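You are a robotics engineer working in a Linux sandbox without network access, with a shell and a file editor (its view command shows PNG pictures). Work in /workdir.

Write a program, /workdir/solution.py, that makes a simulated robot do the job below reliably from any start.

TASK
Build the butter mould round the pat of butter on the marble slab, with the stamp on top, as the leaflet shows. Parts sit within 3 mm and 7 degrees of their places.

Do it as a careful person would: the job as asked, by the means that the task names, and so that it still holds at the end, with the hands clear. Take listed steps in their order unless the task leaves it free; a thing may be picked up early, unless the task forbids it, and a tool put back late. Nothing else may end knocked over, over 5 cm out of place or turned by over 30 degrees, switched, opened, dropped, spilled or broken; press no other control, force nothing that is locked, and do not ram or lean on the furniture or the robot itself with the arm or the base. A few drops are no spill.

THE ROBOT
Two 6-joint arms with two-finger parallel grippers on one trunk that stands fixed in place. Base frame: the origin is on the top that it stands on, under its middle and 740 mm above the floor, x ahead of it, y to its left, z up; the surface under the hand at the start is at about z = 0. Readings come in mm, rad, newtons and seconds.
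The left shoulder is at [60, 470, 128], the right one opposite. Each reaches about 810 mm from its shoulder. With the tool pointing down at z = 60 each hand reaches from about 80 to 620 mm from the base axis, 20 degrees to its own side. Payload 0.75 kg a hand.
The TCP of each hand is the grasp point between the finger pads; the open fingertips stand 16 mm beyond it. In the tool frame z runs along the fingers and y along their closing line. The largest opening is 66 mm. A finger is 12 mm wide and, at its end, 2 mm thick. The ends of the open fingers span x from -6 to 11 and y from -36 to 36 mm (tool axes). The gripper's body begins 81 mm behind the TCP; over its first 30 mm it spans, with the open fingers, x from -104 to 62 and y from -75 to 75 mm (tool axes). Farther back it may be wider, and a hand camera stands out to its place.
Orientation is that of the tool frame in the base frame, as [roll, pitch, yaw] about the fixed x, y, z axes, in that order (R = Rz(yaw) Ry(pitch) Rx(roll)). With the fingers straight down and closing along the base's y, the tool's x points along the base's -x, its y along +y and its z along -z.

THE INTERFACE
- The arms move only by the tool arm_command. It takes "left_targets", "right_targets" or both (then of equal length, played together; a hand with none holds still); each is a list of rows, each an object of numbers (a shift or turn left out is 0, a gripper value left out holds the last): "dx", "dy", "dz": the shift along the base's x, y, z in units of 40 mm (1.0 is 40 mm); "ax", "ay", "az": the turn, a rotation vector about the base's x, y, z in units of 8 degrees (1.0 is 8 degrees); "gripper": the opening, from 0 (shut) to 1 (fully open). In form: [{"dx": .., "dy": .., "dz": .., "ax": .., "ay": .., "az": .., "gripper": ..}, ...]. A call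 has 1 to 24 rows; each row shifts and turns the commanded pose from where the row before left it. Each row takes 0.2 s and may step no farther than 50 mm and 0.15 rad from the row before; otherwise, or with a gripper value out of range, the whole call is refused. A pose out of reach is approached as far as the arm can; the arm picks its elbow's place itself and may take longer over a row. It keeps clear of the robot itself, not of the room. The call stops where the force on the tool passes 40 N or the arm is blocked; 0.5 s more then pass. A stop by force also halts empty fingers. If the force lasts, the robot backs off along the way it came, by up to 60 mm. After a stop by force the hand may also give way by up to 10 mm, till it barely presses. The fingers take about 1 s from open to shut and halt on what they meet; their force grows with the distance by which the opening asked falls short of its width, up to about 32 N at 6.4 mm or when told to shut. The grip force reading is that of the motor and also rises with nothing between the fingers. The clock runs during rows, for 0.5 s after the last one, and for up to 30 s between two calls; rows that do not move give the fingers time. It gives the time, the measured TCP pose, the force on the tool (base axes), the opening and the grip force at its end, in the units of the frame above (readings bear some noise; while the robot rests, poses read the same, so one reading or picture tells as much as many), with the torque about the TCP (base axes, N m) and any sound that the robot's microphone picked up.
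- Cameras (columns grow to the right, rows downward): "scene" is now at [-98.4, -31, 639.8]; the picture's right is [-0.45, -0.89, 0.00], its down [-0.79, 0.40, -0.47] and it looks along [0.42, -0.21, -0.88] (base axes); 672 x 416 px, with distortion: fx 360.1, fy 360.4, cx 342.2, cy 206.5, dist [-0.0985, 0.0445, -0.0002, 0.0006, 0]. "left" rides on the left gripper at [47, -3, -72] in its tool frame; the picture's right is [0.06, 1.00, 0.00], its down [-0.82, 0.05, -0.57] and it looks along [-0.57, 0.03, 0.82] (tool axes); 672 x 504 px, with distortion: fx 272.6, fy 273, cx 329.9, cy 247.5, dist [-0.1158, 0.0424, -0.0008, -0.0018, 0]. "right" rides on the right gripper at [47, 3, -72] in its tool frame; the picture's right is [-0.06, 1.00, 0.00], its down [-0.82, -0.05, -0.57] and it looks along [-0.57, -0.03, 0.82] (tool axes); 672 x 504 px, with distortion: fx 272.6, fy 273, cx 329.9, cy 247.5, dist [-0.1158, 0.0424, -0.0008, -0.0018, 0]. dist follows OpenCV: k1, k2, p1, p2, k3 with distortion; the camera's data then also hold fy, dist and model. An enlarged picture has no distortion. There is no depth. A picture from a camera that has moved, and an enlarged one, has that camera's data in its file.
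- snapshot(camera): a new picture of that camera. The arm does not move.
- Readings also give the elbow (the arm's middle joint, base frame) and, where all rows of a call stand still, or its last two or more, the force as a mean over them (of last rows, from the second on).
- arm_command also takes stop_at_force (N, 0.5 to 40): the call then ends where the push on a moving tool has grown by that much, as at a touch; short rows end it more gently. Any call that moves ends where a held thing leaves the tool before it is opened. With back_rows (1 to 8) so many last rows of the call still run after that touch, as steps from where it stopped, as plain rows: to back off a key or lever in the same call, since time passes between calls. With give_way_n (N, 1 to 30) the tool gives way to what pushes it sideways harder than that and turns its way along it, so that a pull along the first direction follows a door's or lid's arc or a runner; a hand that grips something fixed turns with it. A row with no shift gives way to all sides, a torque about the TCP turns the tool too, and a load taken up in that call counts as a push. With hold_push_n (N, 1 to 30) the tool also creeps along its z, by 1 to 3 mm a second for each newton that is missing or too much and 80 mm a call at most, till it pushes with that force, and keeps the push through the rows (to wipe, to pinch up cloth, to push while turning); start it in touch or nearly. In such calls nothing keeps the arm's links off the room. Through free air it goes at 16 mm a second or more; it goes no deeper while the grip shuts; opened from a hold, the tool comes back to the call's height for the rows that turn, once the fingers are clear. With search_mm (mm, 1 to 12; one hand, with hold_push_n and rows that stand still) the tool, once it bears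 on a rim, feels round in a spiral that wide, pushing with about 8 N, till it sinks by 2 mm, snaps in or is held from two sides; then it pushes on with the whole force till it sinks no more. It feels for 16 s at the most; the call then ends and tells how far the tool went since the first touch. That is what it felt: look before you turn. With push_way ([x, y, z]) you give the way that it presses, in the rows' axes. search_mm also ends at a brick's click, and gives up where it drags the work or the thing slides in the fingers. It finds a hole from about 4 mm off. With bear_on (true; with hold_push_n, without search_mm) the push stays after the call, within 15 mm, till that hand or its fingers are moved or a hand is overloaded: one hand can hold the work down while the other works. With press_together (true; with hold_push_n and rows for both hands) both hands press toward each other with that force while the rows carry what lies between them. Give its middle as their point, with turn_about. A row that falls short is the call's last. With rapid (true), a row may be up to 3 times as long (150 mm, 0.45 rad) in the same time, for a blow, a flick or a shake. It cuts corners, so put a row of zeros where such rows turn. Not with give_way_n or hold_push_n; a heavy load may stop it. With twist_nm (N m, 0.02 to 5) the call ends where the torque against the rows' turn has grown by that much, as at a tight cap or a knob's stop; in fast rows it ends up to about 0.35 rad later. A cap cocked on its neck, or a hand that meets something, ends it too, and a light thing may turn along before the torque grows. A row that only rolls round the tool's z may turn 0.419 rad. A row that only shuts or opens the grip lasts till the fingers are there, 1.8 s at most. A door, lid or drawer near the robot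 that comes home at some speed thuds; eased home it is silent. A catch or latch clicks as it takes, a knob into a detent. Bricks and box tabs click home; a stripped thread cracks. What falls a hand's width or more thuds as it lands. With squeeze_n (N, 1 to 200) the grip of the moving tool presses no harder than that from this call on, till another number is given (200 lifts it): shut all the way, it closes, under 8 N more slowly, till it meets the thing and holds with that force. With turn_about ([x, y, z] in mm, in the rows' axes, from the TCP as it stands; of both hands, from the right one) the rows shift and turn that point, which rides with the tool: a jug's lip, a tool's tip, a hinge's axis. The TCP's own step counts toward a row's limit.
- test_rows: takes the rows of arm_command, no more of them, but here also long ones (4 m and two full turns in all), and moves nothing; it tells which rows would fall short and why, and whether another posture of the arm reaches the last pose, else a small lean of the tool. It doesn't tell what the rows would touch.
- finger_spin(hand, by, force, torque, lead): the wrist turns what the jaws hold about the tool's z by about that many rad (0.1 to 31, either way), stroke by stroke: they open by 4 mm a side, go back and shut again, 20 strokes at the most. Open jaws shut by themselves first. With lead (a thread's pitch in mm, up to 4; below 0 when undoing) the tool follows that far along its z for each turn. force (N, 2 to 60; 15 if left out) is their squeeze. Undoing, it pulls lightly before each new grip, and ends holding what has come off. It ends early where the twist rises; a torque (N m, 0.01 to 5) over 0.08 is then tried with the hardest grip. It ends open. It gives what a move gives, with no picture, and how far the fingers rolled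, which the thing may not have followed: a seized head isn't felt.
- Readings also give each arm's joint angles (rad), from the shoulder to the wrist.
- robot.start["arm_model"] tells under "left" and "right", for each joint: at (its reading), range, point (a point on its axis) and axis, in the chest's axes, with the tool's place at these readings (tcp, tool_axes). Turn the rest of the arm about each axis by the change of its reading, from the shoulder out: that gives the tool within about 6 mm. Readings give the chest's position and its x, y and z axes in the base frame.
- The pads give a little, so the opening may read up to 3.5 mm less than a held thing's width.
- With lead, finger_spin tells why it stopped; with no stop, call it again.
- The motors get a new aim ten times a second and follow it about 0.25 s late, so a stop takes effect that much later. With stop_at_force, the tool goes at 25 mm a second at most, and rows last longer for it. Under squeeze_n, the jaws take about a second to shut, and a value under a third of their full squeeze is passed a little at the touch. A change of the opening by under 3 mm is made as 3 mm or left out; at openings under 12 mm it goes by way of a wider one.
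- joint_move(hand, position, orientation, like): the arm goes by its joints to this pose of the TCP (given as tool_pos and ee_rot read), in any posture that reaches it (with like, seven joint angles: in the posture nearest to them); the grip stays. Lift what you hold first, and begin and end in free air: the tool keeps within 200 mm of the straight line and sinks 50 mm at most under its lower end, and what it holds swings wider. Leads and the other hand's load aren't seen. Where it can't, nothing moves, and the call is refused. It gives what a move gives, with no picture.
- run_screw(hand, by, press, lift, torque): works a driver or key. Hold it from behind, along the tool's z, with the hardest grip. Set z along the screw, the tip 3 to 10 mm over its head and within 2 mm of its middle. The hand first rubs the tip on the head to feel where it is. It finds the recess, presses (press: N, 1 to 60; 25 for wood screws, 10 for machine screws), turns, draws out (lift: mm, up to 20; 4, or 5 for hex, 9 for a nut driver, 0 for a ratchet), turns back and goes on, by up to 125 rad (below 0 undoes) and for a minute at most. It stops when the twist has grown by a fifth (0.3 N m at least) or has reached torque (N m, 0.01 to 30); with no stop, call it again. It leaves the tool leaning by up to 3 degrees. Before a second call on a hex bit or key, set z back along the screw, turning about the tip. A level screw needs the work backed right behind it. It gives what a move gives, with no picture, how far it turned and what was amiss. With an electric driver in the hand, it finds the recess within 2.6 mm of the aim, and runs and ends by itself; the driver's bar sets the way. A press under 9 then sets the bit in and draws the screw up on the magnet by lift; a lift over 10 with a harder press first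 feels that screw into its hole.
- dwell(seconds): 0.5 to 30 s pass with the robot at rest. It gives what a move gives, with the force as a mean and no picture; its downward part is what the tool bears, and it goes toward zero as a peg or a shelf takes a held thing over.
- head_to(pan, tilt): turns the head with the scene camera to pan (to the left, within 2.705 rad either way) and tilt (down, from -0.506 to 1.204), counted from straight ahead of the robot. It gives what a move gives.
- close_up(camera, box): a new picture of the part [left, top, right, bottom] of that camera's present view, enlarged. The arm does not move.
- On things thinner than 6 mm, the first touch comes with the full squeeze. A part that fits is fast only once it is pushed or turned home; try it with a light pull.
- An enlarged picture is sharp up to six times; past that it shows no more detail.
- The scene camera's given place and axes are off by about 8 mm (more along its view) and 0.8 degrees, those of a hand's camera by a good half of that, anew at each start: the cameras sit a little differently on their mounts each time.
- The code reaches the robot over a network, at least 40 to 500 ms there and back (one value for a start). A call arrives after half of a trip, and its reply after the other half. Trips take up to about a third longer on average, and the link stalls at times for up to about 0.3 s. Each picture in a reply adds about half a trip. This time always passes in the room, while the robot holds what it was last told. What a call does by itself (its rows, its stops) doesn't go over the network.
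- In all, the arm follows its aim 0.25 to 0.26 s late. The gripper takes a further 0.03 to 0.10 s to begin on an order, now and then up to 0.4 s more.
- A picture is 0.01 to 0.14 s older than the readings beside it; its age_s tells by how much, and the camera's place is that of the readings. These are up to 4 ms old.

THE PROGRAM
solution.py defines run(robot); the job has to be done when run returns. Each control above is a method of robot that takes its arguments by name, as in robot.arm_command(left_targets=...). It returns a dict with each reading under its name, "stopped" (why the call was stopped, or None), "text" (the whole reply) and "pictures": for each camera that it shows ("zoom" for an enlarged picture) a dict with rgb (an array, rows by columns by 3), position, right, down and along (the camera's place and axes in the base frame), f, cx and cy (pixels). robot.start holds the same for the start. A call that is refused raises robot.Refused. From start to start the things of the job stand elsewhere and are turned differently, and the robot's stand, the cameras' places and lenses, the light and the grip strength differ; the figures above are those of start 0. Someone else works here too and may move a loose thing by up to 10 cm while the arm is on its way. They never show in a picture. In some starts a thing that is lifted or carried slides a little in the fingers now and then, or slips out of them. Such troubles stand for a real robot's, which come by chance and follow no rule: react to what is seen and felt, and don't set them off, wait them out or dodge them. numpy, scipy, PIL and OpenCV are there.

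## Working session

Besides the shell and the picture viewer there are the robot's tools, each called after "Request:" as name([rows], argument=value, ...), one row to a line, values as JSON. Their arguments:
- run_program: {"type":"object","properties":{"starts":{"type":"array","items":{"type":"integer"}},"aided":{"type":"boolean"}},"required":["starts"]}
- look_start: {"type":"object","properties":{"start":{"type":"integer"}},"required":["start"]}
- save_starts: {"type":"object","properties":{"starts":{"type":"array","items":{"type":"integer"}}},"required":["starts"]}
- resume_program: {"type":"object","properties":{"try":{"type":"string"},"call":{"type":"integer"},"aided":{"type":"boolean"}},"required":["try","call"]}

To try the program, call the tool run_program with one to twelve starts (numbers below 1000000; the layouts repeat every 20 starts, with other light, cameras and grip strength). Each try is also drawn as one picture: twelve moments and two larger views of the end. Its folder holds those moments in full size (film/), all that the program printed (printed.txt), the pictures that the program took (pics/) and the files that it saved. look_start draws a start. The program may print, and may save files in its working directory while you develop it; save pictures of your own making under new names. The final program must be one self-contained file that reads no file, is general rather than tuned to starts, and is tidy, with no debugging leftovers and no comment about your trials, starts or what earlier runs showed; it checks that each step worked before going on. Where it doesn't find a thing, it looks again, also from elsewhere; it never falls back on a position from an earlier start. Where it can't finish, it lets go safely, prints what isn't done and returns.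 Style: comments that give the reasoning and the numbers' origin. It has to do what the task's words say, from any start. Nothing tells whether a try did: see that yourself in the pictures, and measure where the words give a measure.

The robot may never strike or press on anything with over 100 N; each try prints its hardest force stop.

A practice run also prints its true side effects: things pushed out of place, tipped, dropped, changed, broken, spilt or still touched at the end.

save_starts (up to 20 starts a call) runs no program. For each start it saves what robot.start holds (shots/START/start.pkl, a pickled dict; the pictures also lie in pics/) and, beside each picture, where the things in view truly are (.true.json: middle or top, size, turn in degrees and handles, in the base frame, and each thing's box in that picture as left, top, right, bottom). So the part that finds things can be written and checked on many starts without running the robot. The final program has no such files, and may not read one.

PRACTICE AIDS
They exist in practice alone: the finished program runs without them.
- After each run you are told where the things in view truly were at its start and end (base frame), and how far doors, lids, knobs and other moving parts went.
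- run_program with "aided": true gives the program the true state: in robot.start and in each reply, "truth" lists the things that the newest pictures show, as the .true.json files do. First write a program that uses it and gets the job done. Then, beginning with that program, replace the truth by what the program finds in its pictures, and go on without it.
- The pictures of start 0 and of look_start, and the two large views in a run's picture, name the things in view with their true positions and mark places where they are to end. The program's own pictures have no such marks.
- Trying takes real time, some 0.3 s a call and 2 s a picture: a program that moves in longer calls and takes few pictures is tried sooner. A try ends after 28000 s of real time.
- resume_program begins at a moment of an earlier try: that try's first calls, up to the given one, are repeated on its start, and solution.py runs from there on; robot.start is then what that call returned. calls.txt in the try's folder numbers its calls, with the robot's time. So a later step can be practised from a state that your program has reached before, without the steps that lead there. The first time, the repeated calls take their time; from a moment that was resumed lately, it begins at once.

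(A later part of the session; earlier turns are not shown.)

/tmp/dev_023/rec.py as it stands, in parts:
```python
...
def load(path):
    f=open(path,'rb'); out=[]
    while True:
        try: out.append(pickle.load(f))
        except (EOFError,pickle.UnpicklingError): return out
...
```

```bash
cd /workdir && awk -F'[][]' '$2>=296 && $2<=430' runs/023_start41/log.txt | cut -c1-200 | grep -v "^\[[0-9]*\] guess" | head -190; ls runs/023_start41 | head -30
```

```text
[296] gripped 7.0 28.3
[299]   look left surprise [-0.04 -0.14 -0.24 -0.03  0.04  0.12] slab:9/9,0/0 block:25/44,72/87 end:31/31,36/36 
[299]       TRUTH short mould end [162.0, 119.0, 84.0] yaw -100.0 tilt 0
[299] in hand [ 0.65 -0.05  0.36 -0.15  0.48  0.07]
[299] PLAN short end left 0.8 True 8 [231.35 -51.19  24.19] held
[299] route 0 100 0.12 6.3 [30, 33]
[303]   look left surprise [-0.49  0.04 -0.96  0.36  0.16 -0.19] slab:57/57,77/80 block:33/45,32/32 block:17/17,11/21 side:8/9,23/23 side:55/55,23/24 end:11/11,8/8 end:24/28,0/0 butter:7/14,8/9 stamp:
[303]       TRUTH short mould end [231.0, -50.0, 125.0] yaw 89.0 tilt 3
[303] stage (0, -2.2, -5, -10, 0)
[304]     move [ 2.35  0.68 -4.4   0.17  0.22  0.54] 0.0
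[305]     move [-0.2  -0.36  1.85 -0.11  0.21  0.19] 1.5
[307]   look left surprise [-0.55  0.08 -0.3  -0.13 -0.05  0.26] slab:71/71,77/79 block:26/26,12/20 side:8/10,41/42 side:33/33,23/24 end:13/13,8/8 end:23/27,2/4 butter:9/18,12/14 stamp:0/0,25/26 
[307]       TRUTH short mould end [235.0, -51.0, 115.0] yaw 89.0 tilt 12
[307]       TRUTH short mould end [231.0, -141.0, 57.0] yaw -91.0 tilt 0
[307] steer [-0.03 -2.28  0.24 -1.1   0.05  0.06]
[308]     move [-2.17 -0.45  0.78 -0.13  0.13 -0.09] 2.6
[309]     move [-1.32 -0.45  1.25  0.11  0.09 -0.1 ] -3.0
[310]     move [ 1.19 -1.04  0.66 -0.1  -0.26 -0.16] 2.2
[312]   look left surprise [ 0.04  0.09 -0.04  0.14  0.07 -0.22] slab:70/70,77/79 block:35/47,32/32 block:24/24,13/20 side:6/8,42/42 side:31/32,23/24 end:13/13,8/8 end:24/29,0/2 butter:9/17,11/13 stam
[312] steer [ 1.2  -0.89  2.35  0.19 -0.09  0.07]
[312] stage (0, -2.2, 4.5, -10, 0)
[313]     move [-0.01 -0.75 -0.05  0.02 -0.15  0.01] 2.1
[315]   look left surprise [ 0.29 -0.27  0.24  0.   -0.08 -0.04] slab:74/74,81/81 block:25/25,13/20 side:4/6,28/28 side:35/35,26/27 end:11/13,8/8 end:23/26,0/0 butter:6/16,10/13 stamp:0/0,24/25 
[315]       TRUTH short mould end [236.0, -51.0, 103.0] yaw 89.0 tilt 11
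[315] steer [-0.52  0.92 -1.34  0.89 -0.21  0.21]
[315] stage (0, 0, 4.5, -10, 0)
[316]     move [-0.47 -0.84  1.73  0.14 -0.15  0.27] -3.1
[318]   look left surprise [-0.08  0.14 -0.26 -0.04  0.04  0.09] slab:72/72,78/80 block:25/25,13/20 side:5/7,41/42 side:33/34,27/27 end:13/13,8/8 end:23/27,1/4 butter:10/17,12/15 stamp:0/0,23/23 
[318] steer [ 0.06 -1.2   2.91 -0.14 -0.42  0.32]
[319]     move [ 0.58  0.75  0.53 -0.06  0.11  0.28] -3.5
[321]   look left surprise [-0.13 -0.02 -0.01 -0.02 -0.   -0.01] slab:72/72,78/80 block:34/44,30/30 block:25/25,12/20 side:2/3,41/42 side:35/35,27/27 end:11/11,8/8 end:22/27,1/4 butter:7/15,12/14 stam
[321] steer [ 0.47  0.67  0.57 -0.02  0.18  0.27]
[321] stage (0, 0, 15, -10, 0)
[322]     move [-0.19  0.69 -1.27 -0.02  0.08  0.15] 1.0
[324]   look left surprise [ 0.07 -0.19  0.13 -0.05  0.01 -0.06] slab:75/75,82/82 block:24/24,10/19 side:1/1,29/29 side:39/39,29/29 end:13/13,8/8 end:24/26,0/0 butter:6/14,14/14 stamp:0/0,24/25 
[324]       TRUTH short mould end [238.0, -51.0, 92.0] yaw 89.0 tilt 12
[324] steer [-0.6   1.1  -2.49  0.27  0.17  0.08]
[324] stage (0, -0.8, 28, 0, 0)
[325]     move [-1.96 -1.69  3.06 -0.29 -0.43 -0.73] 0.1
[326]     move [-2.15 -1.09 -2.11 -0.02 -0.02 -0.49] -2.3
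[327]     move [ 0.    0.39 -0.    0.09  0.1  -0.08] -1.9
[329]   look left surprise [-0.1  -0.03  0.29  0.09  0.08 -0.08] slab:73/73,60/60 block:33/36,5/5 block:16/18,8/16 side:0/0,30/31 side:71/73,8/9 end:15/15,7/7 end:14/25,0/0 butter:8/13,13/16 stamp:12/
[329]       TRUTH short mould end [232.0, -51.0, 77.0] yaw 89.0 tilt 2
[329]       TRUTH short mould end [230.0, -141.0, 57.0] yaw -91.0 tilt 0
[329] steer [-0.05  0.49  0.31  0.19  0.21 -0.46]
[329] stage (0, -0.8, 47, 0, 0)
[330]     move [-0.52  0.13  0.    0.11 -0.13  0.02] 7.6
[330] SETBACK the short end has come down on something
[332] route 0 0 0.12 6.0 [22, 40]
[336]   look left surprise [-0.77 -2.69  1.34  1.   -0.32 -0.07] block:17/26,0/0 end:23/27,4/40 
[336]       TRUTH short mould end [282.0, 263.0, 199.0] yaw -107.0 tilt 14
[336]   look left surprise [-0.84 -1.26  0.01  0.84 -0.47  0.4 ] block:17/26,0/0 end:22/29,5/41 
[336]   look left surprise [ 0.93 -3.94 -6.91 -0.85  1.45 -2.82] block:17/26,0/0 end:29/29,39/45 
[336]   look left surprise [-3.03  0.93  0.69  0.83  0.24  0.04] block:17/26,0/0 end:30/30,44/44 
[336]   look left surprise [-2.96  0.93  0.73  0.89 -0.11  0.05] block:17/26,0/0 end:30/30,44/44 
[336]   look left surprise [-2.96  0.93  0.74  0.89 -0.14  0.05] block:17/26,0/0 end:30/30,44/44 
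[336]   look left surprise [-2.93  0.93  0.57  0.81  0.31  0.04] block:17/26,0/0 end:30/30,44/44 
[336]   look left surprise [-2.91  0.93  0.56  0.81  0.27  0.04] block:17/26,0/0 end:30/30,44/44 
[336]   look left surprise [-2.93  0.94  0.76  0.91 -0.26  0.06] block:17/26,0/0 end:30/30,44/44 
[336]   look left surprise [-2.91  0.94  0.75  0.91 -0.29  0.06] block:17/26,0/0 end:30/30,44/44 
[336]   look left surprise [-2.39 -1.87 -1.15  0.63 -0.45  0.61] block:17/26,0/0 end:24/30,4/46 
[336]   look left surprise [-3.15 -2.52 -0.99  0.6  -0.18  0.38] block:17/26,0/0 end:18/44,5/51 
[336]   look left surprise [-8.17 -5.33  5.28  1.7  -0.21  1.84] block:17/26,0/0 end:15/50,8/48 
[336] inspect [-3.3   0.77  5.05  0.35 -1.84 -0.39]
[336] route 0 0 0.12 12.0 [40, 40]
[339] fit slab(99, 103) long side(52, 52) long side(55, 55) short end(9, 9) pat of butter(33, 41)
[339]       TRUTH short mould end [289.0, 401.0, 198.0] yaw -107.0 tilt 10
[340] fit long block(103, 111)
[341] fit small block(87, 101)
[342] fit stamp(87, 91)
[342] PLAN short end left 0.9 True 8 [231.55 -51.27  24.2 ] held
[342] route 0 0 0.12 6.4 [40, 32]
[346]   look left surprise [-1.81  1.5  -2.15  0.38  0.65 -0.1 ] slab:63/65,62/63 block:21/21,7/19 side:13/13,23/23 side:36/36,23/23 end:12/12,8/8 end:28/30,0/0 butter:21/28,7/7 stamp:22/22,0/0 
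[346]       TRUTH short mould end [224.0, -49.0, 123.0] yaw 90.0 tilt 4
[346]       TRUTH short mould end [230.0, -141.0, 57.0] yaw -91.0 tilt 0
[346] stage (0, -2.2, -5, -10, 0)
[347]     move [ 0.54  2.3  -5.94  0.13  0.09  0.76] 0.4
[348]     move [ 0.28 -1.96  8.57 -0.07 -0.4   0.13] -3.2
[349]     move [-1.46  0.21 -2.11 -0.1   0.05  0.23] 2.3
[350]     move [-0.14  0.74 -0.09  0.01  0.16 -0.05] -3.4
[352]   look left surprise [-0.35 -0.18 -0.15 -0.11  0.18 -0.09] slab:68/68,79/79 block:36/48,32/32 block:23/23,12/20 side:7/9,42/42 side:31/31,26/26 end:12/12,8/8 end:27/27,2/4 butter:8/16,11/13 stam
[352]       TRUTH short mould end [237.0, -51.0, 118.0] yaw 89.0 tilt 9
[352] steer [-0.29  0.69 -0.26  0.35  0.21  0.03]
[352] stage (0, -2.2, 4.5, -10, 0)
[353]     move [-1.05 -0.54 -0.74  0.    0.21 -0.08] -2.0
[355]   look left surprise [ 0.08  0.07 -0.18 -0.01 -0.02 -0.  ] slab:70/70,80/82 block:24/24,13/20 side:7/8,41/41 side:33/33,26/27 end:12/12,8/8 end:23/25,4/4 butter:7/17,11/12 stamp:3/3,22/22 
[355]       TRUTH short mould end [236.0, -50.0, 108.0] yaw 89.0 tilt 10
[355] steer [-0.39 -0.74 -0.34 -0.41  0.01 -0.72]
[355] stage (0, 0, 4.5, -10, 0)
[356]     move [-0.57  0.49 -0.23  0.12 -0.23  0.16] 2.5
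[358]   look left surprise [0.39 0.1  0.21 0.01 0.02 0.04] slab:66/66,79/79 block:23/23,12/20 side:3/4,42/42 side:32/32,27/27 end:10/10,8/9 end:26/26,4/4 butter:6/13,11/12 stamp:17/17,21/21 
[358] steer [-0.17  0.86 -0.51  0.19 -0.11 -0.41]
[358] stage (0, 0, 15, -10, 0)
[359]     move [-1.25  0.63 -8.26 -0.3   0.51 -0.05] -0.5
[360]     move [ 0.46  1.02  4.8   0.19 -0.1   0.23] 0.1
[361]     move [ 0.12 -1.99  2.59 -0.09 -0.17 -0.13] 1.6
[362]     move [ 0.05 -1.33 -0.74 -0.1  -0.04 -0.22] -0.4
[364]   look left surprise [-0.1  -0.16 -0.22 -0.04 -0.1  -0.04] slab:70/70,80/81 block:24/24,12/19 side:2/3,29/29 side:34/34,26/27 end:11/11,8/9 end:23/25,0/0 butter:7/14,11/12 stamp:7/7,22/23 
[364]       TRUTH short mould end [237.0, -51.0, 98.0] yaw 90.0 tilt 9
[364]       TRUTH short mould end [230.0, -140.0, 57.0] yaw -90.0 tilt 0
[364] steer [ 0.11 -1.4  -0.42 -0.09 -0.07  0.22]
[365]     move [ 0.12 -1.27  0.01 -0.09 -0.07  0.22] -2.5
[366]     move [ 0.22  0.35  1.99  0.02 -0.2  -0.39] -2.3
[368]   look left surprise [ 0.21 -0.06 -0.22  0.02 -0.15  0.04] slab:68/68,79/80 block:24/24,11/19 side:1/1,43/43 side:35/35,29/29 end:11/12,8/9 end:24/24,2/4 butter:4/14,10/12 stamp:9/9,19/24 
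[368] steer [ 0.45  0.27  2.21 -0.18 -0.43 -0.34]
[368] stage (0, -0.8, 28, 0, 0)
[369]     move [-1.2   0.36  5.18 -0.07 -0.61 -0.86] -1.6
[370]     move [-1.19  0.79 -1.77  0.21 -0.02 -0.06] -0.2
[372]   look left surprise [-0.69  0.37  0.43  0.06  0.27 -0.  ] slab:69/69,41/41 block:18/18,8/16 side:2/2,28/30 side:64/66,6/6 end:13/14,10/10 end:11/18,0/0 butter:8/12,12/16 stamp:22/22,6/6 
[372]       TRUTH short mould end [232.0, -49.0, 78.0] yaw 90.0 tilt 1
[372] steer [-0.97  0.76 -2.05  0.5   0.3  -0.81]
[372] stage (0, -0.8, 47, 0, 0)
[373]     move [-0.29  1.79  1.71  0.25 -0.27 -0.45] 11.6
[373] SETBACK the short end has come down on something
[375] route 0 0 0.12 5.5 [21, 40]
[379]   look left surprise [-0.11 -1.42  0.02  0.75 -0.41  0.48] block:19/28,0/0 end:24/26,4/42 
[379]       TRUTH short mould end [278.0, 264.0, 186.0] yaw -107.0 tilt 11
[379]   look left surprise [ 3.16 -0.85  0.5   0.81 -0.49 -0.37] block:19/28,0/0 end:24/26,4/44 
[379]   look left surprise [-1.43  1.08  1.08  0.8   0.29 -0.11] block:19/28,0/0 end:29/29,48/48 
[379]   look left surprise [-0.93  1.13  0.33  3.15  0.2   0.07] block:11/27,0/0 end:27/29,48/49 
[379]   look left surprise [-1.28  1.11  1.01  0.81  0.17 -0.08] block:19/28,0/0 end:28/28,47/47 
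[379]   look left surprise [-0.9   1.14  0.32  3.15  0.18  0.08] block:11/27,0/0 end:27/29,48/49 
[379]   look left surprise [-0.88  1.15  0.31  3.15  0.16  0.08] block:11/27,0/0 end:27/29,48/49 
[379]   look left surprise [-1.25  1.12  0.99  0.81  0.15 -0.08] block:19/28,0/0 end:27/28,47/47 
[379]   look left surprise [-0.8   1.16  0.25  3.16  0.1   0.08] block:11/27,0/0 end:27/29,48/49 
[379]   look left surprise [-0.75  1.16  0.21  3.16  0.07  0.09] block:11/27,0/0 end:27/29,48/49 
[379]   look left surprise [-0.66  1.16  0.15  3.16  0.01  0.09] block:11/27,0/0 end:27/29,48/49 
[379]   look left surprise [-0.66  1.16  0.14  3.22  0.    0.13] block:11/27,0/0 end:25/28,48/49 
[379]   look left surprise [ -9.47 -11.99   0.25   2.02   0.48   1.04] block:12/27,0/0 end:9/55,6/53 
[379] inspect [-3.05  0.94  8.45  0.84  2.4  -0.28]
[379] route 0 0 0.12 12.0 [40, 40]
[382] fit slab(98, 101) long side(52, 52) long side(54, 54) short end(9, 9) pat of butter(33, 41)
[382]       TRUTH short mould end [293.0, 401.0, 190.0] yaw -107.0 tilt 9
[382]       TRUTH short mould end [231.0, -140.0, 57.0] yaw -90.0 tilt 0
[383] fit long block(104, 111)
[384] fit small block(87, 101)
[385] fit stamp(87, 91)
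[385] PLAN short end left 0.6 False 8 [220.  30.   0.] held
[385] route 0 0 0.12 4.2 [40, 21]
[386] SETBACK the left arm stopped: stopped in row 6 (left hand): the held thing left the tool; the commanded pose is now the measured one
[387] route 0 0 0.12 12.0 [40, 40]
[390] fit slab(98, 101) long side(52, 52) long side(55, 55) short end(9, 9) pat of butter(33, 41)
[390]       TRUTH short mould end [241.0, 323.0, 28.0] yaw -94.0 tilt 90
[391] fit long block(103, 111)
[392] fit small block(86, 101)
[393] fit stamp(87, 91)
[393] search short end [245.02 328.93  20.  ] left
[393] route 0 0 0.12 12.0 [40, 40]
[397]   look left surprise [-1.37 -0.42 -0.91 -0.26  0.67  0.17] end:26/26,59/59 
[397]   look left surprise [ -7.6  -13.89  -0.35   0.67  -1.25  -3.27] end:15/31,36/56 
[397]   look left surprise [ -8.4  -11.3   -2.07   1.28  -0.49  -3.27] end:14/30,35/56 
[397]   look left surprise [ -2.7   -2.97 -10.94  -0.09   2.4    0.42] end:20/22,28/41 
[397]   look left surprise [-1.37 -0.41 -0.9  -0.26  0.67  0.17] end:26/26,59/59 
[397]   look left surprise [ 0. -0.  0. -0.  0. -0.] end:0/34,54/58 
[397]   look left surprise [ 0. -0.  0. -0.  0. -0.] end:0/35,55/58 
[397]   look left surprise [ 4.12 -2.5   1.04  0.26  0.88  0.37] end:7/41,42/55 
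[397] route 0 0 0.12 12.0 [40, 40]
[398] PLAN short end left 4.7 True 8 [231.51 -51.25  24.26] 
[398] route 0 0 0.12 12.0 [40, 40]
[402]   look left surprise [ 1.71 -0.86 -5.78  0.2   0.32  0.17] end:30/30,53/53 
[403]     move [ 3.18  1.78  1.11 -0.88  0.15  0.68] 3.8
[405]   look left surprise [-0.41 -0.37  3.03  0.28 -0.28 -0.05] end:52/52,33/33 
[405] steer [ 3.11  2.08  5.05 -0.46 -0.15  0.64]
[406] SETBACK the left arm stopped: left hand out of reach, approached as far as the arm can
[408] route 0 0 0.12 10.2 [37, 40]
[411] fit slab(98, 101) long side(52, 52) long side(54, 54) short end(9, 9) pat of butter(33, 41)
[412] fit long block(103, 111)
[413] fit small block(88, 101)
[414] fit short end(59, 59)
[415] fit stamp(87, 91)
[415] PLAN short end left 4.8 True 8 [231.49 -51.24  24.28] 
[415] route 0 0 0.12 12.0 [40, 40]
[419]   look left surprise [ 0.36  0.38 -1.92 -0.05  0.14 -0.02] end:31/31,46/46 
[420]     move [ 2.01  1.45  1.21 -0.64  0.15  0.39] 1.6
[422]   look left surprise [-0.02 -0.17  1.8  -0.1  -0.19  0.05] end:53/53,33/33 
[422] steer [ 2.18  1.65  3.49 -0.65 -0.05  0.43]
[423] SETBACK the left arm stopped: left hand out of reach, approached as far as the arm can
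[425] route 0 0 0.12 8.2 [35, 40]
[428] fit slab(98, 101) long side(51, 52) long side(55, 55) short end(9, 9) pat of butter(33, 41)
[429] fit long block(104, 111)
[430] fit small block(86, 101)
calls.txt
dbg_011_001_fit.jpg
dbg_012_002_fit.jpg
dbg_013_003_fit.jpg
dbg_014_004_fit.jpg
dbg_015_005_fit.jpg
dbg_019_006_look.jpg
dbg_023_007_look.jpg
dbg_028_008_look.jpg
dbg_033_009_look.jpg
dbg_036_010_look.jpg
dbg_040_011_look.jpg
dbg_044_012_look.jpg
dbg_047_013_look.jpg
dbg_051_014_look.jpg
dbg_056_015_look.jpg
dbg_059_016_look.jpg
dbg_062_017_look.jpg
dbg_067_018_look.jpg
dbg_075_019_fit.jpg
dbg_076_020_fit.jpg
dbg_077_021_fit.jpg
dbg_078_022_fit.jpg
dbg_082_023_look.jpg
dbg_082_024_look.jpg
dbg_082_025_look.jpg
dbg_082_026_look.jpg
dbg_082_027_look.jpg
dbg_082_028_look.jpg
dbg_082_029_look.jpg
```

```bash
cd /workdir && ls runs/023_start41 | grep -E "dbg_(324|329|372|405)"; cat /tmp/rd.py; python3 /tmp/rd.py 023_start41 320 333 left; python3 /tmp/rd.py 023_start41 366 376 left;  python3 /tmp/rd.py 023_start41 400 408 left
```

```text
dbg_324_094_look.jpg
dbg_329_095_look.jpg
dbg_372_119_look.jpg
dbg_405_150_look.jpg
import sys; sys.path.insert(0,'/workdir/dev')
from rec import load
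import numpy as np
np.set_printoptions(precision=3,suppress=True,linewidth=220)
L=load(f'/workdir/runs/{sys.argv[1]}/rec.pkl'); a=sys.argv[4]
for i in range(int(sys.argv[2]),int(sys.argv[3])+1):
    n,k,r=L[i]
    if n in('snapshot','close_up'): continue
    rows=k.get(a+'_targets') or []
    tot=np.array([sum(x.get(c,0) for x in rows) for c in ('dx','dy','dz','ax','ay','az')])*[40,40,40,8,8,8]
    print(i,n,len(rows),tot.round(1),[x['gripper'] for x in rows if 'gripper' in x],'->',r['t'],r[a+'_tool_pos'],np.array(r[a+'_joint angles']),r[a+'_width'],r[a+'_force'],r['stopped'],[kk for kk in r if 'sound' in kk and r[kk]] and r.get('sound'))
322 arm_command 5 [-0.6  2.1  1.4 -1.4 -0.4 -0.1] [] -> 424.6 [237.5, -53.3, 125.8] [ 1.239  0.77   0.     0.721  0.01   1.641 -1.869] 7.0 [3.5, -12.1, 1.0] None []
325 arm_command 8 [-15.6   0.9 -15.4  -0.6  -9.3  -0.4] [] -> 427.6 [223.6, -51.3, 114.3] [ 1.319  0.668  0.     0.953 -0.145  1.454 -1.792] 7.0 [3.0, -11.9, 0.1] None []
326 arm_command 4 [  1.4  -3.1 -15.3   1.8   0.1   0.7] [] -> 429.0 [223.9, -51.6, 109.1] [ 1.321  0.679  0.     0.953 -0.152  1.452 -1.785] 7.0 [-2.0, 7.6, -2.3] None []
327 arm_command 4 [ 0.8 -2.   2.2 -0.1 -0.   0.3] [] -> 430.4 [225.2, -53.9, 111.2] [ 1.321  0.691  0.     0.923 -0.154  1.471 -1.78 ] 7.0 [-1.8, 9.1, -1.9] None []
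330 arm_command 7 [  0.9   2.3 -23.3   0.    0.5   0.6] [] -> 433.6 [225.0, -53.2, 91.9] [ 1.319  0.693  0.     0.983 -0.152  1.405 -1.765] 7.0 [0.2, -4.3, 7.6] None []
331 dwell 0 [0 0 0 0 0 0] [] -> 436.2 [225.0, -53.3, 91.9] [ 1.319  0.693  0.     0.984 -0.152  1.403 -1.765] 7.0 [-0.1, -2.8, 7.5] None []
332 arm_command 13 [ 1.3 -1.9 74.2 -0.3 -0.3  0. ] [] -> 439.4 [227.0, -54.5, 161.5] [ 1.316  0.703  0.     0.733 -0.148  1.639 -1.801] 7.0 [-1.9, 9.2, -2.6] None []
333 arm_command 24 [ 50.1 315.6  69.1 -19.5  14.4 159.5] [] -> 445.0 [278.0, 258.1, 233.5] [ 0.778 -0.229  0.     1.803 -0.009  1.497  0.482] 7.0 [2.3, -3.3, 2.0] None []
366 arm_command 2 [ 0.5 -0.1  0.  -0.  -0.  -0.1] [] -> 485.0 [237.9, -52.8, 137.3] [ 1.25   0.768  0.     0.688 -0.017  1.672 -1.855] 7.0 [-3.0, 8.8, -2.3] None []
369 arm_command 9 [-17.7   1.4  -4.3  -1.4 -10.2  -0.4] [] -> 488.3 [224.0, -51.3, 123.2] [ 1.335  0.668  0.     0.925 -0.188  1.485 -1.768] 7.0 [1.5, -2.9, -1.6] None []
370 arm_command 4 [ -0.1  -2.6 -18.1   1.9   0.3   0.8] [] -> 489.7 [224.1, -52.1, 116.2] [ 1.337  0.686  0.     0.92  -0.195  1.485 -1.751] 7.0 [-1.8, 7.4, -0.2] None []
373 arm_command 6 [  1.3   1.4 -19.6  -0.3   0.8   1. ] [] -> 492.8 [225.5, -52.2, 101.0] [ 1.332  0.686  0.     0.97  -0.19   1.428 -1.738] 7.0 [1.8, -6.2, 11.6] None []
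374 dwell 0 [0 0 0 0 0 0] [] -> 495.4 [225.5, -52.2, 100.6] [ 1.332  0.686  0.     0.972 -0.19   1.426 -1.738] 7.0 [1.7, -5.6, 7.3] None []
375 arm_command 13 [ 2.  -2.6 73.2 -0.3 -0.4 -0.3] [] -> 498.6 [224.4, -55.1, 168.5] [ 1.335  0.717  0.     0.689 -0.188  1.677 -1.777] 7.0 [-1.3, 8.9, -2.9] None []
376 arm_command 24 [ 49.6 317.7  60.7 -22.6  14.5 158.6] [] -> 504.4 [275.9, 260.0, 232.7] [ 0.777 -0.241  0.     1.817 -0.009  1.492  0.483] 7.0 [3.0, -2.6, 2.1] None []
400 arm_command 2 [0 0 0 0 0 0] [0.42424242424242425] -> 545.9 [212.8, 319.7, 137.1] [ 1.552 -0.677  0.     2.705 -0.96   1.157  1.939] 28.1 [0.7, -1.7, 0.0] None []
403 arm_command 10 [  4.    2.7 -52.7   3.2   0.7   1.1] [] -> 549.3 [215.4, 321.5, 85.8] [ 1.524 -0.48   0.     2.796 -1.058  1.016  2.159] 28.1 [-1.4, 0.3, 3.8] None []
406 arm_command 10 [ -4.2  -0.5 -51.1  -0.4   0.8  -0.1] [] -> 551.8 [213.2, 322.2, 50.9] [ 1.532 -0.311  0.     2.852 -1.189  0.92   2.412] 28.1 [0.3, -1.2, 1.8] None []
407 dwell 0 [0 0 0 0 0 0] [] -> 554.4 [213.1, 322.4, 50.6] [ 1.532 -0.311  0.     2.854 -1.189  0.92   2.412] 28.1 [0.4, 0.9, 2.1] None []
408 arm_command 13 [ 0.4 -1.1 73.8 -0.9 -0.4  0. ] [] -> 557.6 [212.2, 322.1, 120.5] [ 1.538 -0.618  0.     2.726 -0.955  1.127  1.96 ] 28.1 [0.3, -0.5, -3.2] None []
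```

```bash
cd /workdir && cat dev/b_shapes.py | sed -n 60,175p
```

```text
        self.solids, self.colour = solids, colour
        self.edges = np.array(edges, float).reshape(-1, 14)
        self.corners = np.vstack([s.corners for s in solids])
        self.planes = np.vstack([s.planes for s in solids])
        self.firsts = np.cumsum([0] + [len(s.planes) for s in solids[:-1]])
        self.wire = np.unique(np.vstack([s.wire for s in solids]).round(3), axis=0)
        self.middle = (self.corners.min(0) + self.corners.max(0)) / 2
        self.radius = np.linalg.norm(self.corners - self.middle, axis=1).max()


def span(length):
    return -length / 2, length / 2


def plain_shape(size, radius, colour):
    limits = span(size[0]), span(size[1]), (0, size[2])
    return Shape([box(*limits, colour)], box_edges(*limits, radius), colour)


def slab_shape(length=180, width=130, top=24, radius=3.0, g_len=130, g_wide=11.6, g_y=30.5):
    solids = [box(span(length), span(width), (0, top), MARBLE)]
    # The lower edges fade into their shadow, and a groove's outer wall may gleam: leave those out.
    edges = [e for e in box_edges(span(length), span(width), (0, top), radius) if e[5] > 0]
    x = g_len / 2
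    for y in (-g_y, g_y):
        solids.append(box((-x, x), (y - g_wide / 2, y + g_wide / 2), (top - 0.3, top + 0.02), GROOVE))
        for s in (-1, 1):
            rim = y + s * g_wide / 2
            edges.append(edge((1 - x, rim, top), (x - 1, rim, top), (0, 0, 1), (0, -s, 0), 0, s * y < 0))
            edges.append(edge((s * x, y - 4.5, top), (s * x, y + 4.5, top), (0, 0, 1), (-s, 0, 0), 0, True))
    return Shape(solids, edges, MARBLE)


def side_shape(length=128, thick=11, top=62, radius=1.0, n_x=45, n_wide=11.6, n_deep=4):
    """The notches are in the +y face."""
    xs, ys, zs = span(length), span(thick), (0, top)
    floor, a, b = thick / 2 - n_deep, n_x - n_wide / 2, n_x + n_wide / 2
    solids = [box(xs, (ys[0], floor), zs, WOOD)]
    solids += [box(part, (floor, ys[1]), zs, WOOD) for part in ((xs[0], -b), (-a, a), (b, xs[1]))]
    return Shape(solids, box_edges(xs, ys, zs, radius), WOOD)


def side_marks():
    """What tells a long side's faces, top and foot apart: rows of a point, the way across the mark, its face.

    The oval of the brand sits above the middle, and the notches run from the top to 10 mm short of the foot.
    """
    marks = [(28.7 * np.cos(a), -5.5, 38 + 9.1 * np.sin(a), np.cos(a) / 3, 0, np.sin(a), 0, -1, 0)
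             for a in np.arange(0, 360, 10) * DEG]
    for x, wall in itertools.product((-45, 45), (-1, 1)):
        marks += [(x + 4.5 * wall, 5.5, z, 1, 0, 0, 0, 1, 0) for z in (14, 22, 30, 38, 46, 54, 56, 58, 60)]
        marks += [(x + 5.8 * wall, y, 62, 1, 0, 0, 0, 0, 1) for y in (2.6, 3.2, 3.8, 4.4)]
    return np.array(marks)


def stamp_shape(length=80, width=48, plate=12, radius=1.5, knob=13.5, neck=7.5, chin=36, top=56, crown=4.0):
    limits = span(length), span(width), (0, plate)
    solids = [box(*limits, STAMP), prism([(neck, plate), (neck, chin)], STAMP),
              prism([(knob - 1, chin), (knob, chin + 1), (knob, top - crown), (knob - crown, top)], STAMP)]
    edges = box_edges(*limits, radius)
    for angle in np.arange(0, 360, 24) * DEG:       # the knob's two rounded rims, in short straight pieces
        out, along = pose(turn=(0, 0, angle))[:3, :2].T
        for z, face, rounding in ((top, 1, crown), (chin, -1, radius)):
            middle = knob * out + (0, 0, z)
            edges.append(edge(middle - 2 * along, middle + 2 * along, out, (0, 0, face), rounding))
    return Shape(solids, edges, STAMP)


def finger_shape(side, near=8.25, far=-1.42, tip=15.6, y_in=-0.1, y_out=2.45,
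                 knee_x=20.2, knee_y=23.8, root_x=-26.7, root_y=6.4):
    """One finger, from the middle of its own side of the opening; side is the sign of its y."""
    m = np.array([1, side, 1])
    blade = [(x, y, tip) for x in (far, near) for y in (y_in, y_out)]
    blade += [(knee_x, 5.2, -40), (knee_x, knee_y, -40), (root_x, root_y, -60), (root_x, 28, -60)]
    solids = [Solid(np.array(blade) * m, ROBOT),
              box((-26, 25), (5 * side, 29 * side), (-81, -44), ROBOT)]
    edges = []
    for a, b, out in (((near, y_out, tip), (knee_x, knee_y, -40), (1, 1, 0.6)),
                      ((far, y_in, tip), (root_x, root_y, -60), (-0.2, -1, 0)),
                      ((near, y_in, tip), (far, y_in, tip), (0, -1, 0))):
        a, b = np.array(a) * m, np.array(b) * m
        edges.append(edge(a + 0.06 * (b - a), a + 0.8 * (b - a), unit(np.array(out) * m), unit(np.array(out) * m), 0, True))
    return Shape(solids, edges, ROBOT)


def palm_shape():
    return Shape([box((-28, 30), span(146), (-112, -72), ROBOT),
                  box((-38, 36), span(64), (-225, -112), ROBOT),
                  box((34, 62), span(22), (-92, -68), ROBOT),
                  box((-104, -52), span(46), (-125, -76), ROBOT),
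                  box((-56, -28), span(30), (-128, -104), ROBOT)])


def post_shape():
    """The robot's own mast: a foot at the origin, and a pole that leans back to the head."""
    pole = [(x + dx, dy, z) for x, z in ((-4, 95), (-140, 560)) for dx in span(36) for dy in span(36)]
    return Shape([prism([(47, 0), (47, 45)], ROBOT), box(span(58), span(58), (45, 105), ROBOT), Solid(pole, ROBOT)])


def leaflet_shape():
    """A card 420 x 300 mm that leans back on its prop; its face looks along -y."""
    corners = [(x, y, z) for x in span(420) for y, z in ((-96.5, 0), (96.5, 0), (44.5, 265))]
    edges = [edge((-205, -96.5, 0), (205, -96.5, 0), (0, -0.88, 0.47), (0, -1, 0), 0, True)]
    edges += [edge((s * 210, -94, 5), (s * 210, -49.5, 88), (0, -0.88, 0.47), (s, 0, 0), 0, True) for s in (-1, 1)]
    return Shape([Solid(corners, PAPER)], edges, PAPER)


SLAB, SIDE, SIDE_MARKS, STAMP_SHAPE = slab_shape(), side_shape(), side_marks(), stamp_shape()
END = plain_shape((8, 56.4, 66), 1.0, WOOD)
PAT = plain_shape((75.8, 44.9, 35.9), 4.0, BUTTER)
SIDE_BLOCK, END_BLOCK = plain_shape((90, 100, 20), 2.0, BLOCK), plain_shape((110, 50, 20), 2.0, BLOCK)
DISH_SHAPE = Shape([box(span(125), span(95), (0, 4), DISH)]
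                   + [box((s * 57, s * 62.5), span(80), (0, 12), DISH) for s in (-1, 1)]
                   + [box(span(110), (s * 42, s * 47.5), (0, 12), DISH) for s in (-1, 1)])
PALM, POST, LEAFLET = palm_shape(), post_shape(), leaflet_shape()
FINGERS = {side: finger_shape(side) for side in (-1, 1)}
```

View /workdir/runs/023_start41/dbg_329_095_look.jpg

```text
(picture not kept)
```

View /workdir/runs/023_start41/dbg_372_119_look.jpg

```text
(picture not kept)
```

```bash
cd /workdir; python3 - <<'E'
import pickle,sys
sys.path.insert(0,'dev')
from rec import load
L=load('runs/023_start41/rec.pkl')
import numpy as np
print(L[0][0], type(L[0][2]))
for i in range(len(L)):
    r=L[i][2]
    if isinstance(r,dict) and 'arm_model' in r:
        print(r['arm_model']['left']); break
print(L[406][2]['text'])
E
ls shots | head -3; python3 -c "
import pickle
s=pickle.load(open('/workdir/shots/0/start.pkl','rb'))
print(s['arm_model']['left'])"
```

```text
start <class 'dict'>
{'at': [0.94283, 0.49375, 0.0, 0.83654, 0.0, 1.82788, 0.93794], 'range': [[-3.05433, 3.05433], [-1.81514, 1.22173], [0.0, 0.0], [0.03491, 3.10669], [-3.05433, 3.05433], [-1.8326, 2.19911], [-3.05433, 3.05433]], 'point': [[60.0, 470.0, -48.0], [60.0, 470.0, 0.0], [60.0, 470.0, 0.0], [174.4, 312.5, 236.0], [288.5, 155.3, 283.6], [345.5, 76.7, 307.4], [344.5, 78.1, 202.7]], 'axis': [[0.0, 0.0, -1.0], [0.8092, 0.5876, 0.0], [0.0, 0.0, 0.0], [0.8092, 0.5876, 0.0], [-0.5706, 0.7859, -0.2382], [0.8092, 0.5876, 0.0], [0.0097, -0.0134, 0.9999]], 'slides': [False, False, False, False, False, False, False], 'tcp': [343.7, 79.4, 107.7], 'tool_axes': [[-1.0, 0.004, 0.009], [0.0041, 0.9999, 0.0134], [-0.0089, 0.0134, -0.9999]]}
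t: 551.8
left_tool_pos: [213.2, 322.2, 50.9]
left_ee_rot: [-3.084, 0.839, 3.126]
left_force: [0.3, -1.2, 1.8]
left_wrist_torque: [0.06, -0.11, 0.15]
left_width: 28.1
left_grip_force: 0.1
left_joint angles: [1.532, -0.311, 0.0, 2.852, -1.189, 0.92, 2.412]
left_elbow: [59.0, 504.9, 432.0]
left hand out of reach, approached as far as the arm can: row 5 (row 5: the arm would meet the robot's body; short by 6.0 mm and 0.0 rad)
right_tool_pos: [288.5, -402.0, 234.6]
right_ee_rot: [3.14, 0.003, -2.888]
right_force: [0.1, 0.5, 0.1]
right_wrist_torque: [-0.04, 0.02, -0.01]
right_width: 20.9
right_grip_force: 0.1
right_joint angles: [0.286, -0.401, 0.0, 1.95, 0.002, 1.59, 0.031]
right_elbow: [-0.1, -488.0, 426.8]
left joints allow a turn about the tool's z of: [0.873, 0.0]
chest position: [0.1, 0.1, 128.0]
chest axes: [[1.0, 0.0, 0.0], [0.0, 1.0, 0.0], [0.0, 0.0, 1.0]]
head pan, tilt: [0.0, 1.082]
0
1
10
{'at': [0.93497, 0.42813, 0.0, 1.00828, 0.00262, 1.72177, 0.92921], 'range': [[-3.05433, 3.05433], [-1.81514, 1.22173], [0.0, 0.0], [0.03491, 3.10669], [-3.05433, 3.05433], [-1.8326, 2.19911], [-3.05433, 3.05433]], 'point': [[60.0, 470.0, -48.0], [60.0, 470.0, 0.0], [60.0, 470.0, 0.0], [166.2, 326.2, 248.2], [283.9, 166.7, 275.0], [342.7, 87.0, 288.4], [341.5, 88.2, 183.7]], 'axis': [[0.0, 0.0, -1.0], [0.8045, 0.5939, 0.0], [0.0, 0.0, 0.0], [0.8045, 0.5939, 0.0], [-0.5885, 0.7973, -0.134], [0.8047, 0.5936, -0.0026], [0.0119, -0.0118, 0.9999]], 'slides': [False, False, False, False, False, False, False], 'tcp': [340.4, 89.4, 88.7], 'tool_axes': [[-0.9999, 0.0053, 0.0112], [0.0054, 0.9999, 0.0117], [-0.0111, 0.0117, -0.9999]]}
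```

```bash
cd /workdir && cat dev/c_fit.py
```

```text
from b_shapes import *
# ======================================================================
# Measuring poses: the edges of the shapes are fitted to the pictures
# ======================================================================


class Body:
    """Something rigid at the pose T.  With a parent it rides on that, at the pose 'mount' in it."""

    held = False
    table = None        # of a camera: the table's tint in its pictures

    def __init__(self, name, shape=None, T=None, parent=None, mount=None):
        self.name, self.shape, self.parent, self.mount = name, shape, parent, mount
        self.T = np.eye(4) if T is None else T

    @property
    def place(self):
        return self.T if self.parent is None else self.parent.place @ self.mount

    @property
    def root(self):
        return self if self.parent is None else self.parent.root


class View:
    """One picture, and the body that stands for its camera (x right, y down, z along)."""

    def __init__(self, picture, camera):
        self.camera, self.table = camera, camera.table
        self.rgb = np.asarray(picture["rgb"], np.float32)
        self.focal = np.array([picture["f"], picture.get("fy", picture["f"])], float)
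        self.centre = np.array([picture["cx"], picture["cy"]], float)
        self.dist = np.array(picture.get("dist", np.zeros(5)), float)

    def shrunk(self, step):
        """The same view with fewer pixels, by this factor each way."""
        h, w = (n // step for n in self.rgb.shape[:2])
        rgb = cv2.resize(self.rgb[:h * step, :w * step], (w, h), interpolation=cv2.INTER_AREA)
        (f, fy), (cx, cy) = self.focal / step, (self.centre + 0.5) / step - 0.5
        return View(dict(rgb=rgb, f=f, fy=fy, cx=cx, cy=cy, dist=self.dist), self.camera)

    def project(self, points):
        p = apply(inv(self.camera.place), points)
        xy = p[..., :2] / np.maximum(p[..., 2:], 1.0)
        x, y = np.clip(xy[..., 0], -3, 3), np.clip(xy[..., 1], -3, 3)
        k1, k2, p1, p2, k3 = self.dist
        r2 = x * x + y * y
        k = 1 + r2 * (k1 + r2 * (k2 + r2 * k3))
        bent = np.stack([x * k + 2 * p1 * x * y + p2 * (r2 + 2 * x * x),
                         y * k + p1 * (r2 + 2 * y * y) + 2 * p2 * x * y], -1)
        return bent * self.focal + self.centre

    def rays(self, pixels):
        K = np.array([[self.focal[0], 0, self.centre[0]], [0, self.focal[1], self.centre[1]], [0, 0, 1]])
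        xy = cv2.undistortPoints(np.asarray(pixels, float).reshape(-1, 1, 2), K, self.dist)[:, 0]
        return unit(np.c_[xy, np.ones(len(xy))] @ self.camera.place[:3, :3].T)

    def on_level(self, pixels, z):
        """Where the rays through these pixels meet the level z."""
        eye, d = self.camera.place[:3, 3], self.rays(pixels)
        return eye + d * ((z - eye[2]) / np.minimum(d[:, 2], -0.02))[:, None]

    def inside(self, pixels, margin=0):
        size = np.array(self.rgb.shape[1::-1]) - 1
        return np.all((pixels >= margin) & (pixels <= size - margin), -1)

    def colours(self, pixels):
        pixels = np.asarray(pixels, np.float32)
        return cv2.remap(self.rgb, pixels[..., 0], pixels[..., 1], cv2.INTER_LINEAR,
                         borderMode=cv2.BORDER_REPLICATE)


def tint(rgb):
    """Two colour ratios and, with less weight because shade changes it, the brightness; all as logs."""
    v = np.log(np.maximum(rgb, 0) + 6.0)
    return np.stack([v[..., 0] - v[..., 1], v[..., 1] - v[..., 2], 0.3 * v[..., 1]], -1)


def table_tint(picture):
    """The tint of the table, which is the bluest large area."""
    tints = tint(cv2.GaussianBlur(np.float32(picture["rgb"]), (0, 0), 0.6))
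    warmth = tints[..., 0] + tints[..., 1]
    return np.median(tints[warmth < np.percentile(warmth, 15)], 0)


def cast(eye, rays, bodies):
    """What each ray meets first: its distance, its colour, and which body (-1: the table)."""
    depth = np.where(rays[:, 2] < -1e-3, -eye[2] / np.minimum(rays[:, 2], -1e-3), 1e5)
    colour, who = np.full(len(rays), TABLE), np.full(len(rays), -1)
    for k, body in enumerate(bodies):
        shape, back = body.shape, inv(body.place)
        o, d = apply(back, eye), rays @ back[:3, :3].T
        near = np.flatnonzero(np.linalg.norm(np.cross(d, shape.middle - o), axis=1) < shape.radius)
        if not len(near):
            continue
        slope = d[near] @ shape.planes[:, :3].T
        slope[np.abs(slope) < 1e-9] = 1e-9
        t = -(shape.planes[:, :3] @ o + shape.planes[:, 3]) / slope
        enter = np.maximum.reduceat(np.where(slope < 0, t, -1e9), shape.firsts, axis=1)
        leave = np.minimum.reduceat(np.where(slope > 0, t, 1e9), shape.firsts, axis=1)
        enter[(enter > leave) | (enter < 8)] = 1e9      # a camera doesn't see its own housing
        hit = enter.min(1) < depth[near]
        depth[near[hit]], who[near[hit]] = enter.min(1)[hit], k
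        colour[near[hit]] = np.array([s.colour for s in shape.solids])[enter.argmin(1)[hit]]
    return depth, colour, who


def outline_points(shape, eye, which, along):
    """Where the edges 'which' appear from the eye (in the shape's frame), and their outward way."""
    E = shape.edges[which]
    a, b, n1, n2, radius = E[:, :3], E[:, 3:6], E[:, 6:9], E[:, 9:12], E[:, 12:13]
    core = a + (b - a) * along[:, None] - radius * (n1 + n2)
    way = unit(b - a)
    out = unit(np.cross(way, core - eye))
    marked = E[:, 13] > 0
    # Outward is away from the solid; on a marked edge it is where the second face looks.
    out *= np.sign(np.sum(out * np.where(marked[:, None], n2, n1 + n2), 1))[:, None]
    point = core + radius * out
    faces = (np.sum(n1 * (eye - point), 1) > 0).astype(int) + (np.sum(n2 * (eye - point), 1) > 0)
    return point, way, out, marked | (faces == 1)


def expected_edges(view, body, bodies, spacing=7.0):
    """Points on the body's edges that should show in this view, and the change of tint across each."""
    shape, T, eye = body.shape, body.place, view.camera.place[:3, 3]
    which, along = [], []
    for k, e in enumerate(shape.edges):
        marks = np.linspace(0, 1, 17)
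        px = view.project(apply(T, e[:3] + np.outer(marks, e[3:6] - e[:3])))
        run = np.r_[0, np.cumsum(np.minimum(np.linalg.norm(np.diff(px, axis=0), axis=1), 80))]
        n = int(np.clip(run[-1] / spacing, 2, 60))
        along.append(np.interp((np.arange(n) + 0.5) / n * run[-1], run, marks))
        which.append(np.full(n, k))
    if not which:
        return None
    which, along = np.concatenate(which), np.concatenate(along)
    local, way, out, shows = outline_points(shape, apply(inv(T), eye), which, along)
    point, way, out = apply(T, local), way @ T[:3, :3].T, out @ T[:3, :3].T
    px = view.project(point)
    ahead = (point - eye) @ view.camera.place[:3, 2]
    keep = shows & view.inside(px, 5) & (ahead > 15)
    keep &= np.abs(np.sum(way * unit(point - eye), 1)) < 0.96       # not seen end-on
    if not keep.any():
        return None
    which, local, point, way, out, px, ahead = (v[keep] for v in (which, local, point, way, out, px, ahead))
    # One ray just inside the edge and one just outside tell what hides it and what lies behind it.
    mm_per_px = ahead / view.focal[0]
    reach = (0.45 * shape.edges[which, 12] + np.maximum(0.6, 2 * mm_per_px))[:, None]
    depth, colour, who = (v.reshape(2, -1) for v in cast(
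        eye, unit(np.vstack([point - reach * out, point + reach * out]) - eye), bodies))
    own = np.linalg.norm(point - eye, axis=1)
    change = TINTS[colour[1]] - TINTS[colour[0]]
    if shape.colour == ROBOT:       # a finger is darker than whatever lies behind it, of whatever colour
        change[:, :2] = 0
    keep = (who[0] == bodies.index(body)) & (colour[0] == shape.colour) & (depth[1] > own - 3 - 2 * reach[:, 0])
    # In the mould the boards' edges would pass for those of the stamp's plate.  There only its knob tells,
    # which shows faintly even against the plate and against boards in shade.
    knob = (shape.colour == STAMP) & (local[:, 2] > 20)
    faint = knob & np.isin(colour[1], (STAMP, WOOD)) & (depth[1] > own + 10)
    keep &= knob | (shape.colour != STAMP) | ~np.isin(colour[1], (WOOD, BUTTER))
    keep &= (faint | (np.linalg.norm(change, axis=1) > 0.13)) & ((colour[1] != ROBOT) | (shape.colour == ROBOT))
    if not keep.any():
        return None
    tangent = unit(view.project(point + 0.3 * way) - px)
    normal = tangent[:, ::-1] * (1, -1)
    normal *= np.sign(np.sum(normal * (view.project(point + 0.3 * out) - px), 1))[:, None]
    crack = (colour[1] != TABLE) & (shape.colour == WOOD)      # may border on a dark gap in the mould
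    found = dict(which=which, local=local, px=px, normal=normal, change=change, crack=crack, faint=faint,
                 warm=np.isin(colour[0], (WOOD, STAMP, BUTTER)), scale=mm_per_px)
    return {name: v[keep] for name, v in found.items()}


def find_edges(view, marks, reach):
    """Look across each expected edge, up to reach px, for the expected change of tint.

    Gives how far off it lies (px, outward) and whether there is one.
    """
    n, margin = len(marks["px"]), 6
    steps = np.arange(-int(reach.max()) - margin, int(reach.max()) + margin + 1)
    line = marks["px"][:, None] + steps[None, :, None] * marks["normal"][:, None]
    tangent = marks["normal"][:, None, ::-1] * (1, -1)
    profile = sum(view.colours(line + s * tangent) for s in (-2.4, -1.2, 0, 1.2, 2.4)) / 5
    slope = np.linalg.norm(gaussian_filter1d(profile, 0.9, axis=1, order=1), axis=2)
    tints = tint(gaussian_filter1d(profile, 0.7, axis=1)) - view.table
    change = np.roll(tints, -3, 1) - np.roll(tints, 3, 1)
    faint = marks["faint"][:, None] & (np.linalg.norm(change, axis=2) < 0.22)
    change[..., :2] *= marks["change"][:, :2].any()
    crack = marks["crack"][:, None] & (change[..., 2] < -0.22)
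    # Where the two colours differ enough, the far side may also lie in shade, down to a third of its light.
    coloured = np.linalg.norm(marks["change"][:, :2], axis=1, keepdims=True) > 0.15
    change[..., 2] -= coloured * np.clip(change[..., 2] - marks["change"][:, 2:], -0.35, 0)
    size = np.linalg.norm(marks["change"], axis=1)[:, None] + 1e-6
    match = np.sum(change * marks["change"][:, None], 2) / size
    agree = match / np.maximum(np.linalg.norm(change, axis=2), 1e-6)
    peak = (slope >= np.roll(slope, 1, 1)) & (slope > np.roll(slope, -1, 1)) & (slope > 2.5)
    peak &= (np.abs(steps) <= reach[:, None]) & view.inside(line, 2)
    # The two colour ratios add up to more than 0.6 on wood and butter, and to less than 0.46 on marble.
    peak &= ~marks["warm"][:, None] | (np.roll(tints, 3, 1)[..., :2].sum(2) > 0.52)
    likeness = np.where((match > 0.35 * size) & (agree > 0.6), np.minimum(match / size, 1.2) * agree ** 2, 0)
    score = peak * np.maximum(likeness, 0.4 * (crack | faint)) * np.sqrt(slope) * np.exp(-0.5 * (steps / reach[:, None]) ** 2)
    at = np.clip(score.argmax(1), 1, len(steps) - 2)
    before, top, after = (slope[np.arange(n), at + k] for k in (-1, 0, 1))
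    fine = 0.5 * (before - after) / np.minimum(before - 2 * top + after, -1e-6)
    return steps[at] + np.clip(fine, -0.5, 0.5), score.max(1) > 0


class Tie:
    """What is known beforehand: 'body' lies at T (in 'base', if given), give or take shift and turn.

    The leeway counts along the axes of the frame 'about' of the body (its own if left out).
    """

    def __init__(self, body, T, shift, turn, base=None, about=None):
        self.body, self.T, self.base = body, T.copy(), base
        self.about = np.eye(4) if about is None else about
        self.leeway = np.r_[np.ones(3) * shift, np.ones(3) * turn * DEG]

    def error(self):
        wanted = self.T if self.base is None else self.base.place @ self.T
        return offset(wanted @ self.about, self.body.place @ self.about) / self.leeway


def twist_map(T):
    """How a small step of a frame (in its own axes) shows in the frame that lies at T in it."""
    R, t = T[:3, :3].T, T[:3, 3]
    return np.block([[R, R @ np.cross(np.eye(3), t).T], [np.zeros((3, 3)), R]])


class Fit:
    """Least squares over the poses of all tied bodies, from the edges of 'targets' in the views."""

    EDGE_MM, EDGE_PX = 0.08, 0.3        # scatter of one edge point: the shape's, and the picture's

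    def __init__(self, views, targets, bodies, ties):
        self.views, self.targets, self.bodies, self.ties = views, targets, bodies, ties
        self.free = list(dict.fromkeys(t.body for t in ties))
        self.size = 6 * len(self.free)
        self.seen = []

    def columns(self, body):
        k = self.free.index(body)
        return slice(6 * k, 6 * k + 6)

    def tie_terms(self):
        H, g = np.zeros((self.size, self.size)), np.zeros(self.size)
        for tie in self.ties:
            J = np.zeros((6, self.size))
            J[:, self.columns(tie.body)] = twist_map(tie.about)
            if tie.base is not None and tie.base.root in self.free:
                root = tie.base.root
                J[:, self.columns(root)] -= twist_map(inv(root.T) @ tie.body.T @ tie.about)
            J /= tie.leeway[:, None]
            H += J.T @ J
            g -= J.T @ tie.error()
        return H, g

    def edge_terms(self, view, body, marks):
        """How far each expected edge point now lies from where it was expected, and its derivatives."""
        point = apply(body.place, marks["local"])
        px = view.project(point)
        grad = np.stack([np.sum((view.project(point + 0.05 * e) - px) * marks["normal"], 1) / 0.05
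                         for e in np.eye(3)], 1)
        J = np.zeros((len(px), self.size))
        for root, sign in ((body.root, 1), (view.camera.root, -1)):
            if root in self.free:
                local = grad @ root.T[:3, :3]
                J[:, self.columns(root)] += sign * np.c_[local, np.cross(apply(inv(root.T), point), local)]
        return np.sum((px - marks["px"]) * marks["normal"], 1), J

    def solve(self, rounds=(60, 30, 14, 7, 4, 3)):
        """Each round looks for the edges anew, at most so many px away, and refits."""
        doubt = np.linalg.inv(self.tie_terms()[0])
        for limit in rounds:
            self.seen = []
            for view, body in itertools.product(self.views, self.targets):
                marks = expected_edges(view, body, self.bodies)
                if marks is not None:
                    J = self.edge_terms(view, body, marks)[1]
                    spread = np.sqrt(np.maximum(np.sum(J @ doubt * J, 1), 0))
                    marks["reach"] = np.clip(2.5 * spread + 2, 3, limit)
                    marks["off"], marks["found"] = find_edges(view, marks, marks["reach"])
                    self.seen.append((view, body, marks))
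            for strict in (0.6, 0.35, 0.2, 0.12):       # stray points count less and less
                H, g = self.tie_terms()
                for view, body, marks in self.seen:
                    moved, J = self.edge_terms(view, body, marks)
                    marks["left"] = marks["off"] - moved
                    sigma = np.hypot(self.EDGE_PX, self.EDGE_MM / marks["scale"])
                    width = np.maximum(1.5 * sigma, strict * marks["reach"])
                    # Points on one edge share their errors, so a long edge counts as about 8 points.
                    share = np.minimum(1, 8 / np.bincount(marks["which"])[marks["which"]])
                    w = share * marks["found"] / (1 + (marks["left"] / width) ** 2) ** 2 * (1.5 / width) ** 2
                    H += J.T * w @ J
                    g += J.T @ (w * marks["left"])
                step = np.linalg.solve(H, g)
                for body in self.free:
                    d = step[self.columns(body)]
                    body.T = body.T @ pose(d[:3], d[3:])
        self.doubt = np.linalg.inv(H)
        return self

    def support(self, body, view=None, slack=0.35):
        """How many of the body's expected edge points lie within slack mm, and how many were expected."""
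        good = total = 0
        for v, b, marks in self.seen:
            if b is body and view in (None, v):
                close = np.abs(marks["left"]) < np.maximum(1.2, slack / marks["scale"])
                good, total = good + np.sum(marks["found"] & close), total + len(close)
        return int(good), total

    def merit(self, body):
        good, total = self.support(body, None, 0.5)
        return good - 0.5 * (total - good)

    def shows(self, body, share=0.5, slack=0.5, view=None):
        good, total = self.support(body, view, slack)
        return good >= max(10, share * total)

    def misses(self, body, share=0.35, view=None):
        """The body should be well in view, but isn't where it was."""
        good, total = self.support(body, view, 0.7)
        return total >= 25 and good < share * total
```

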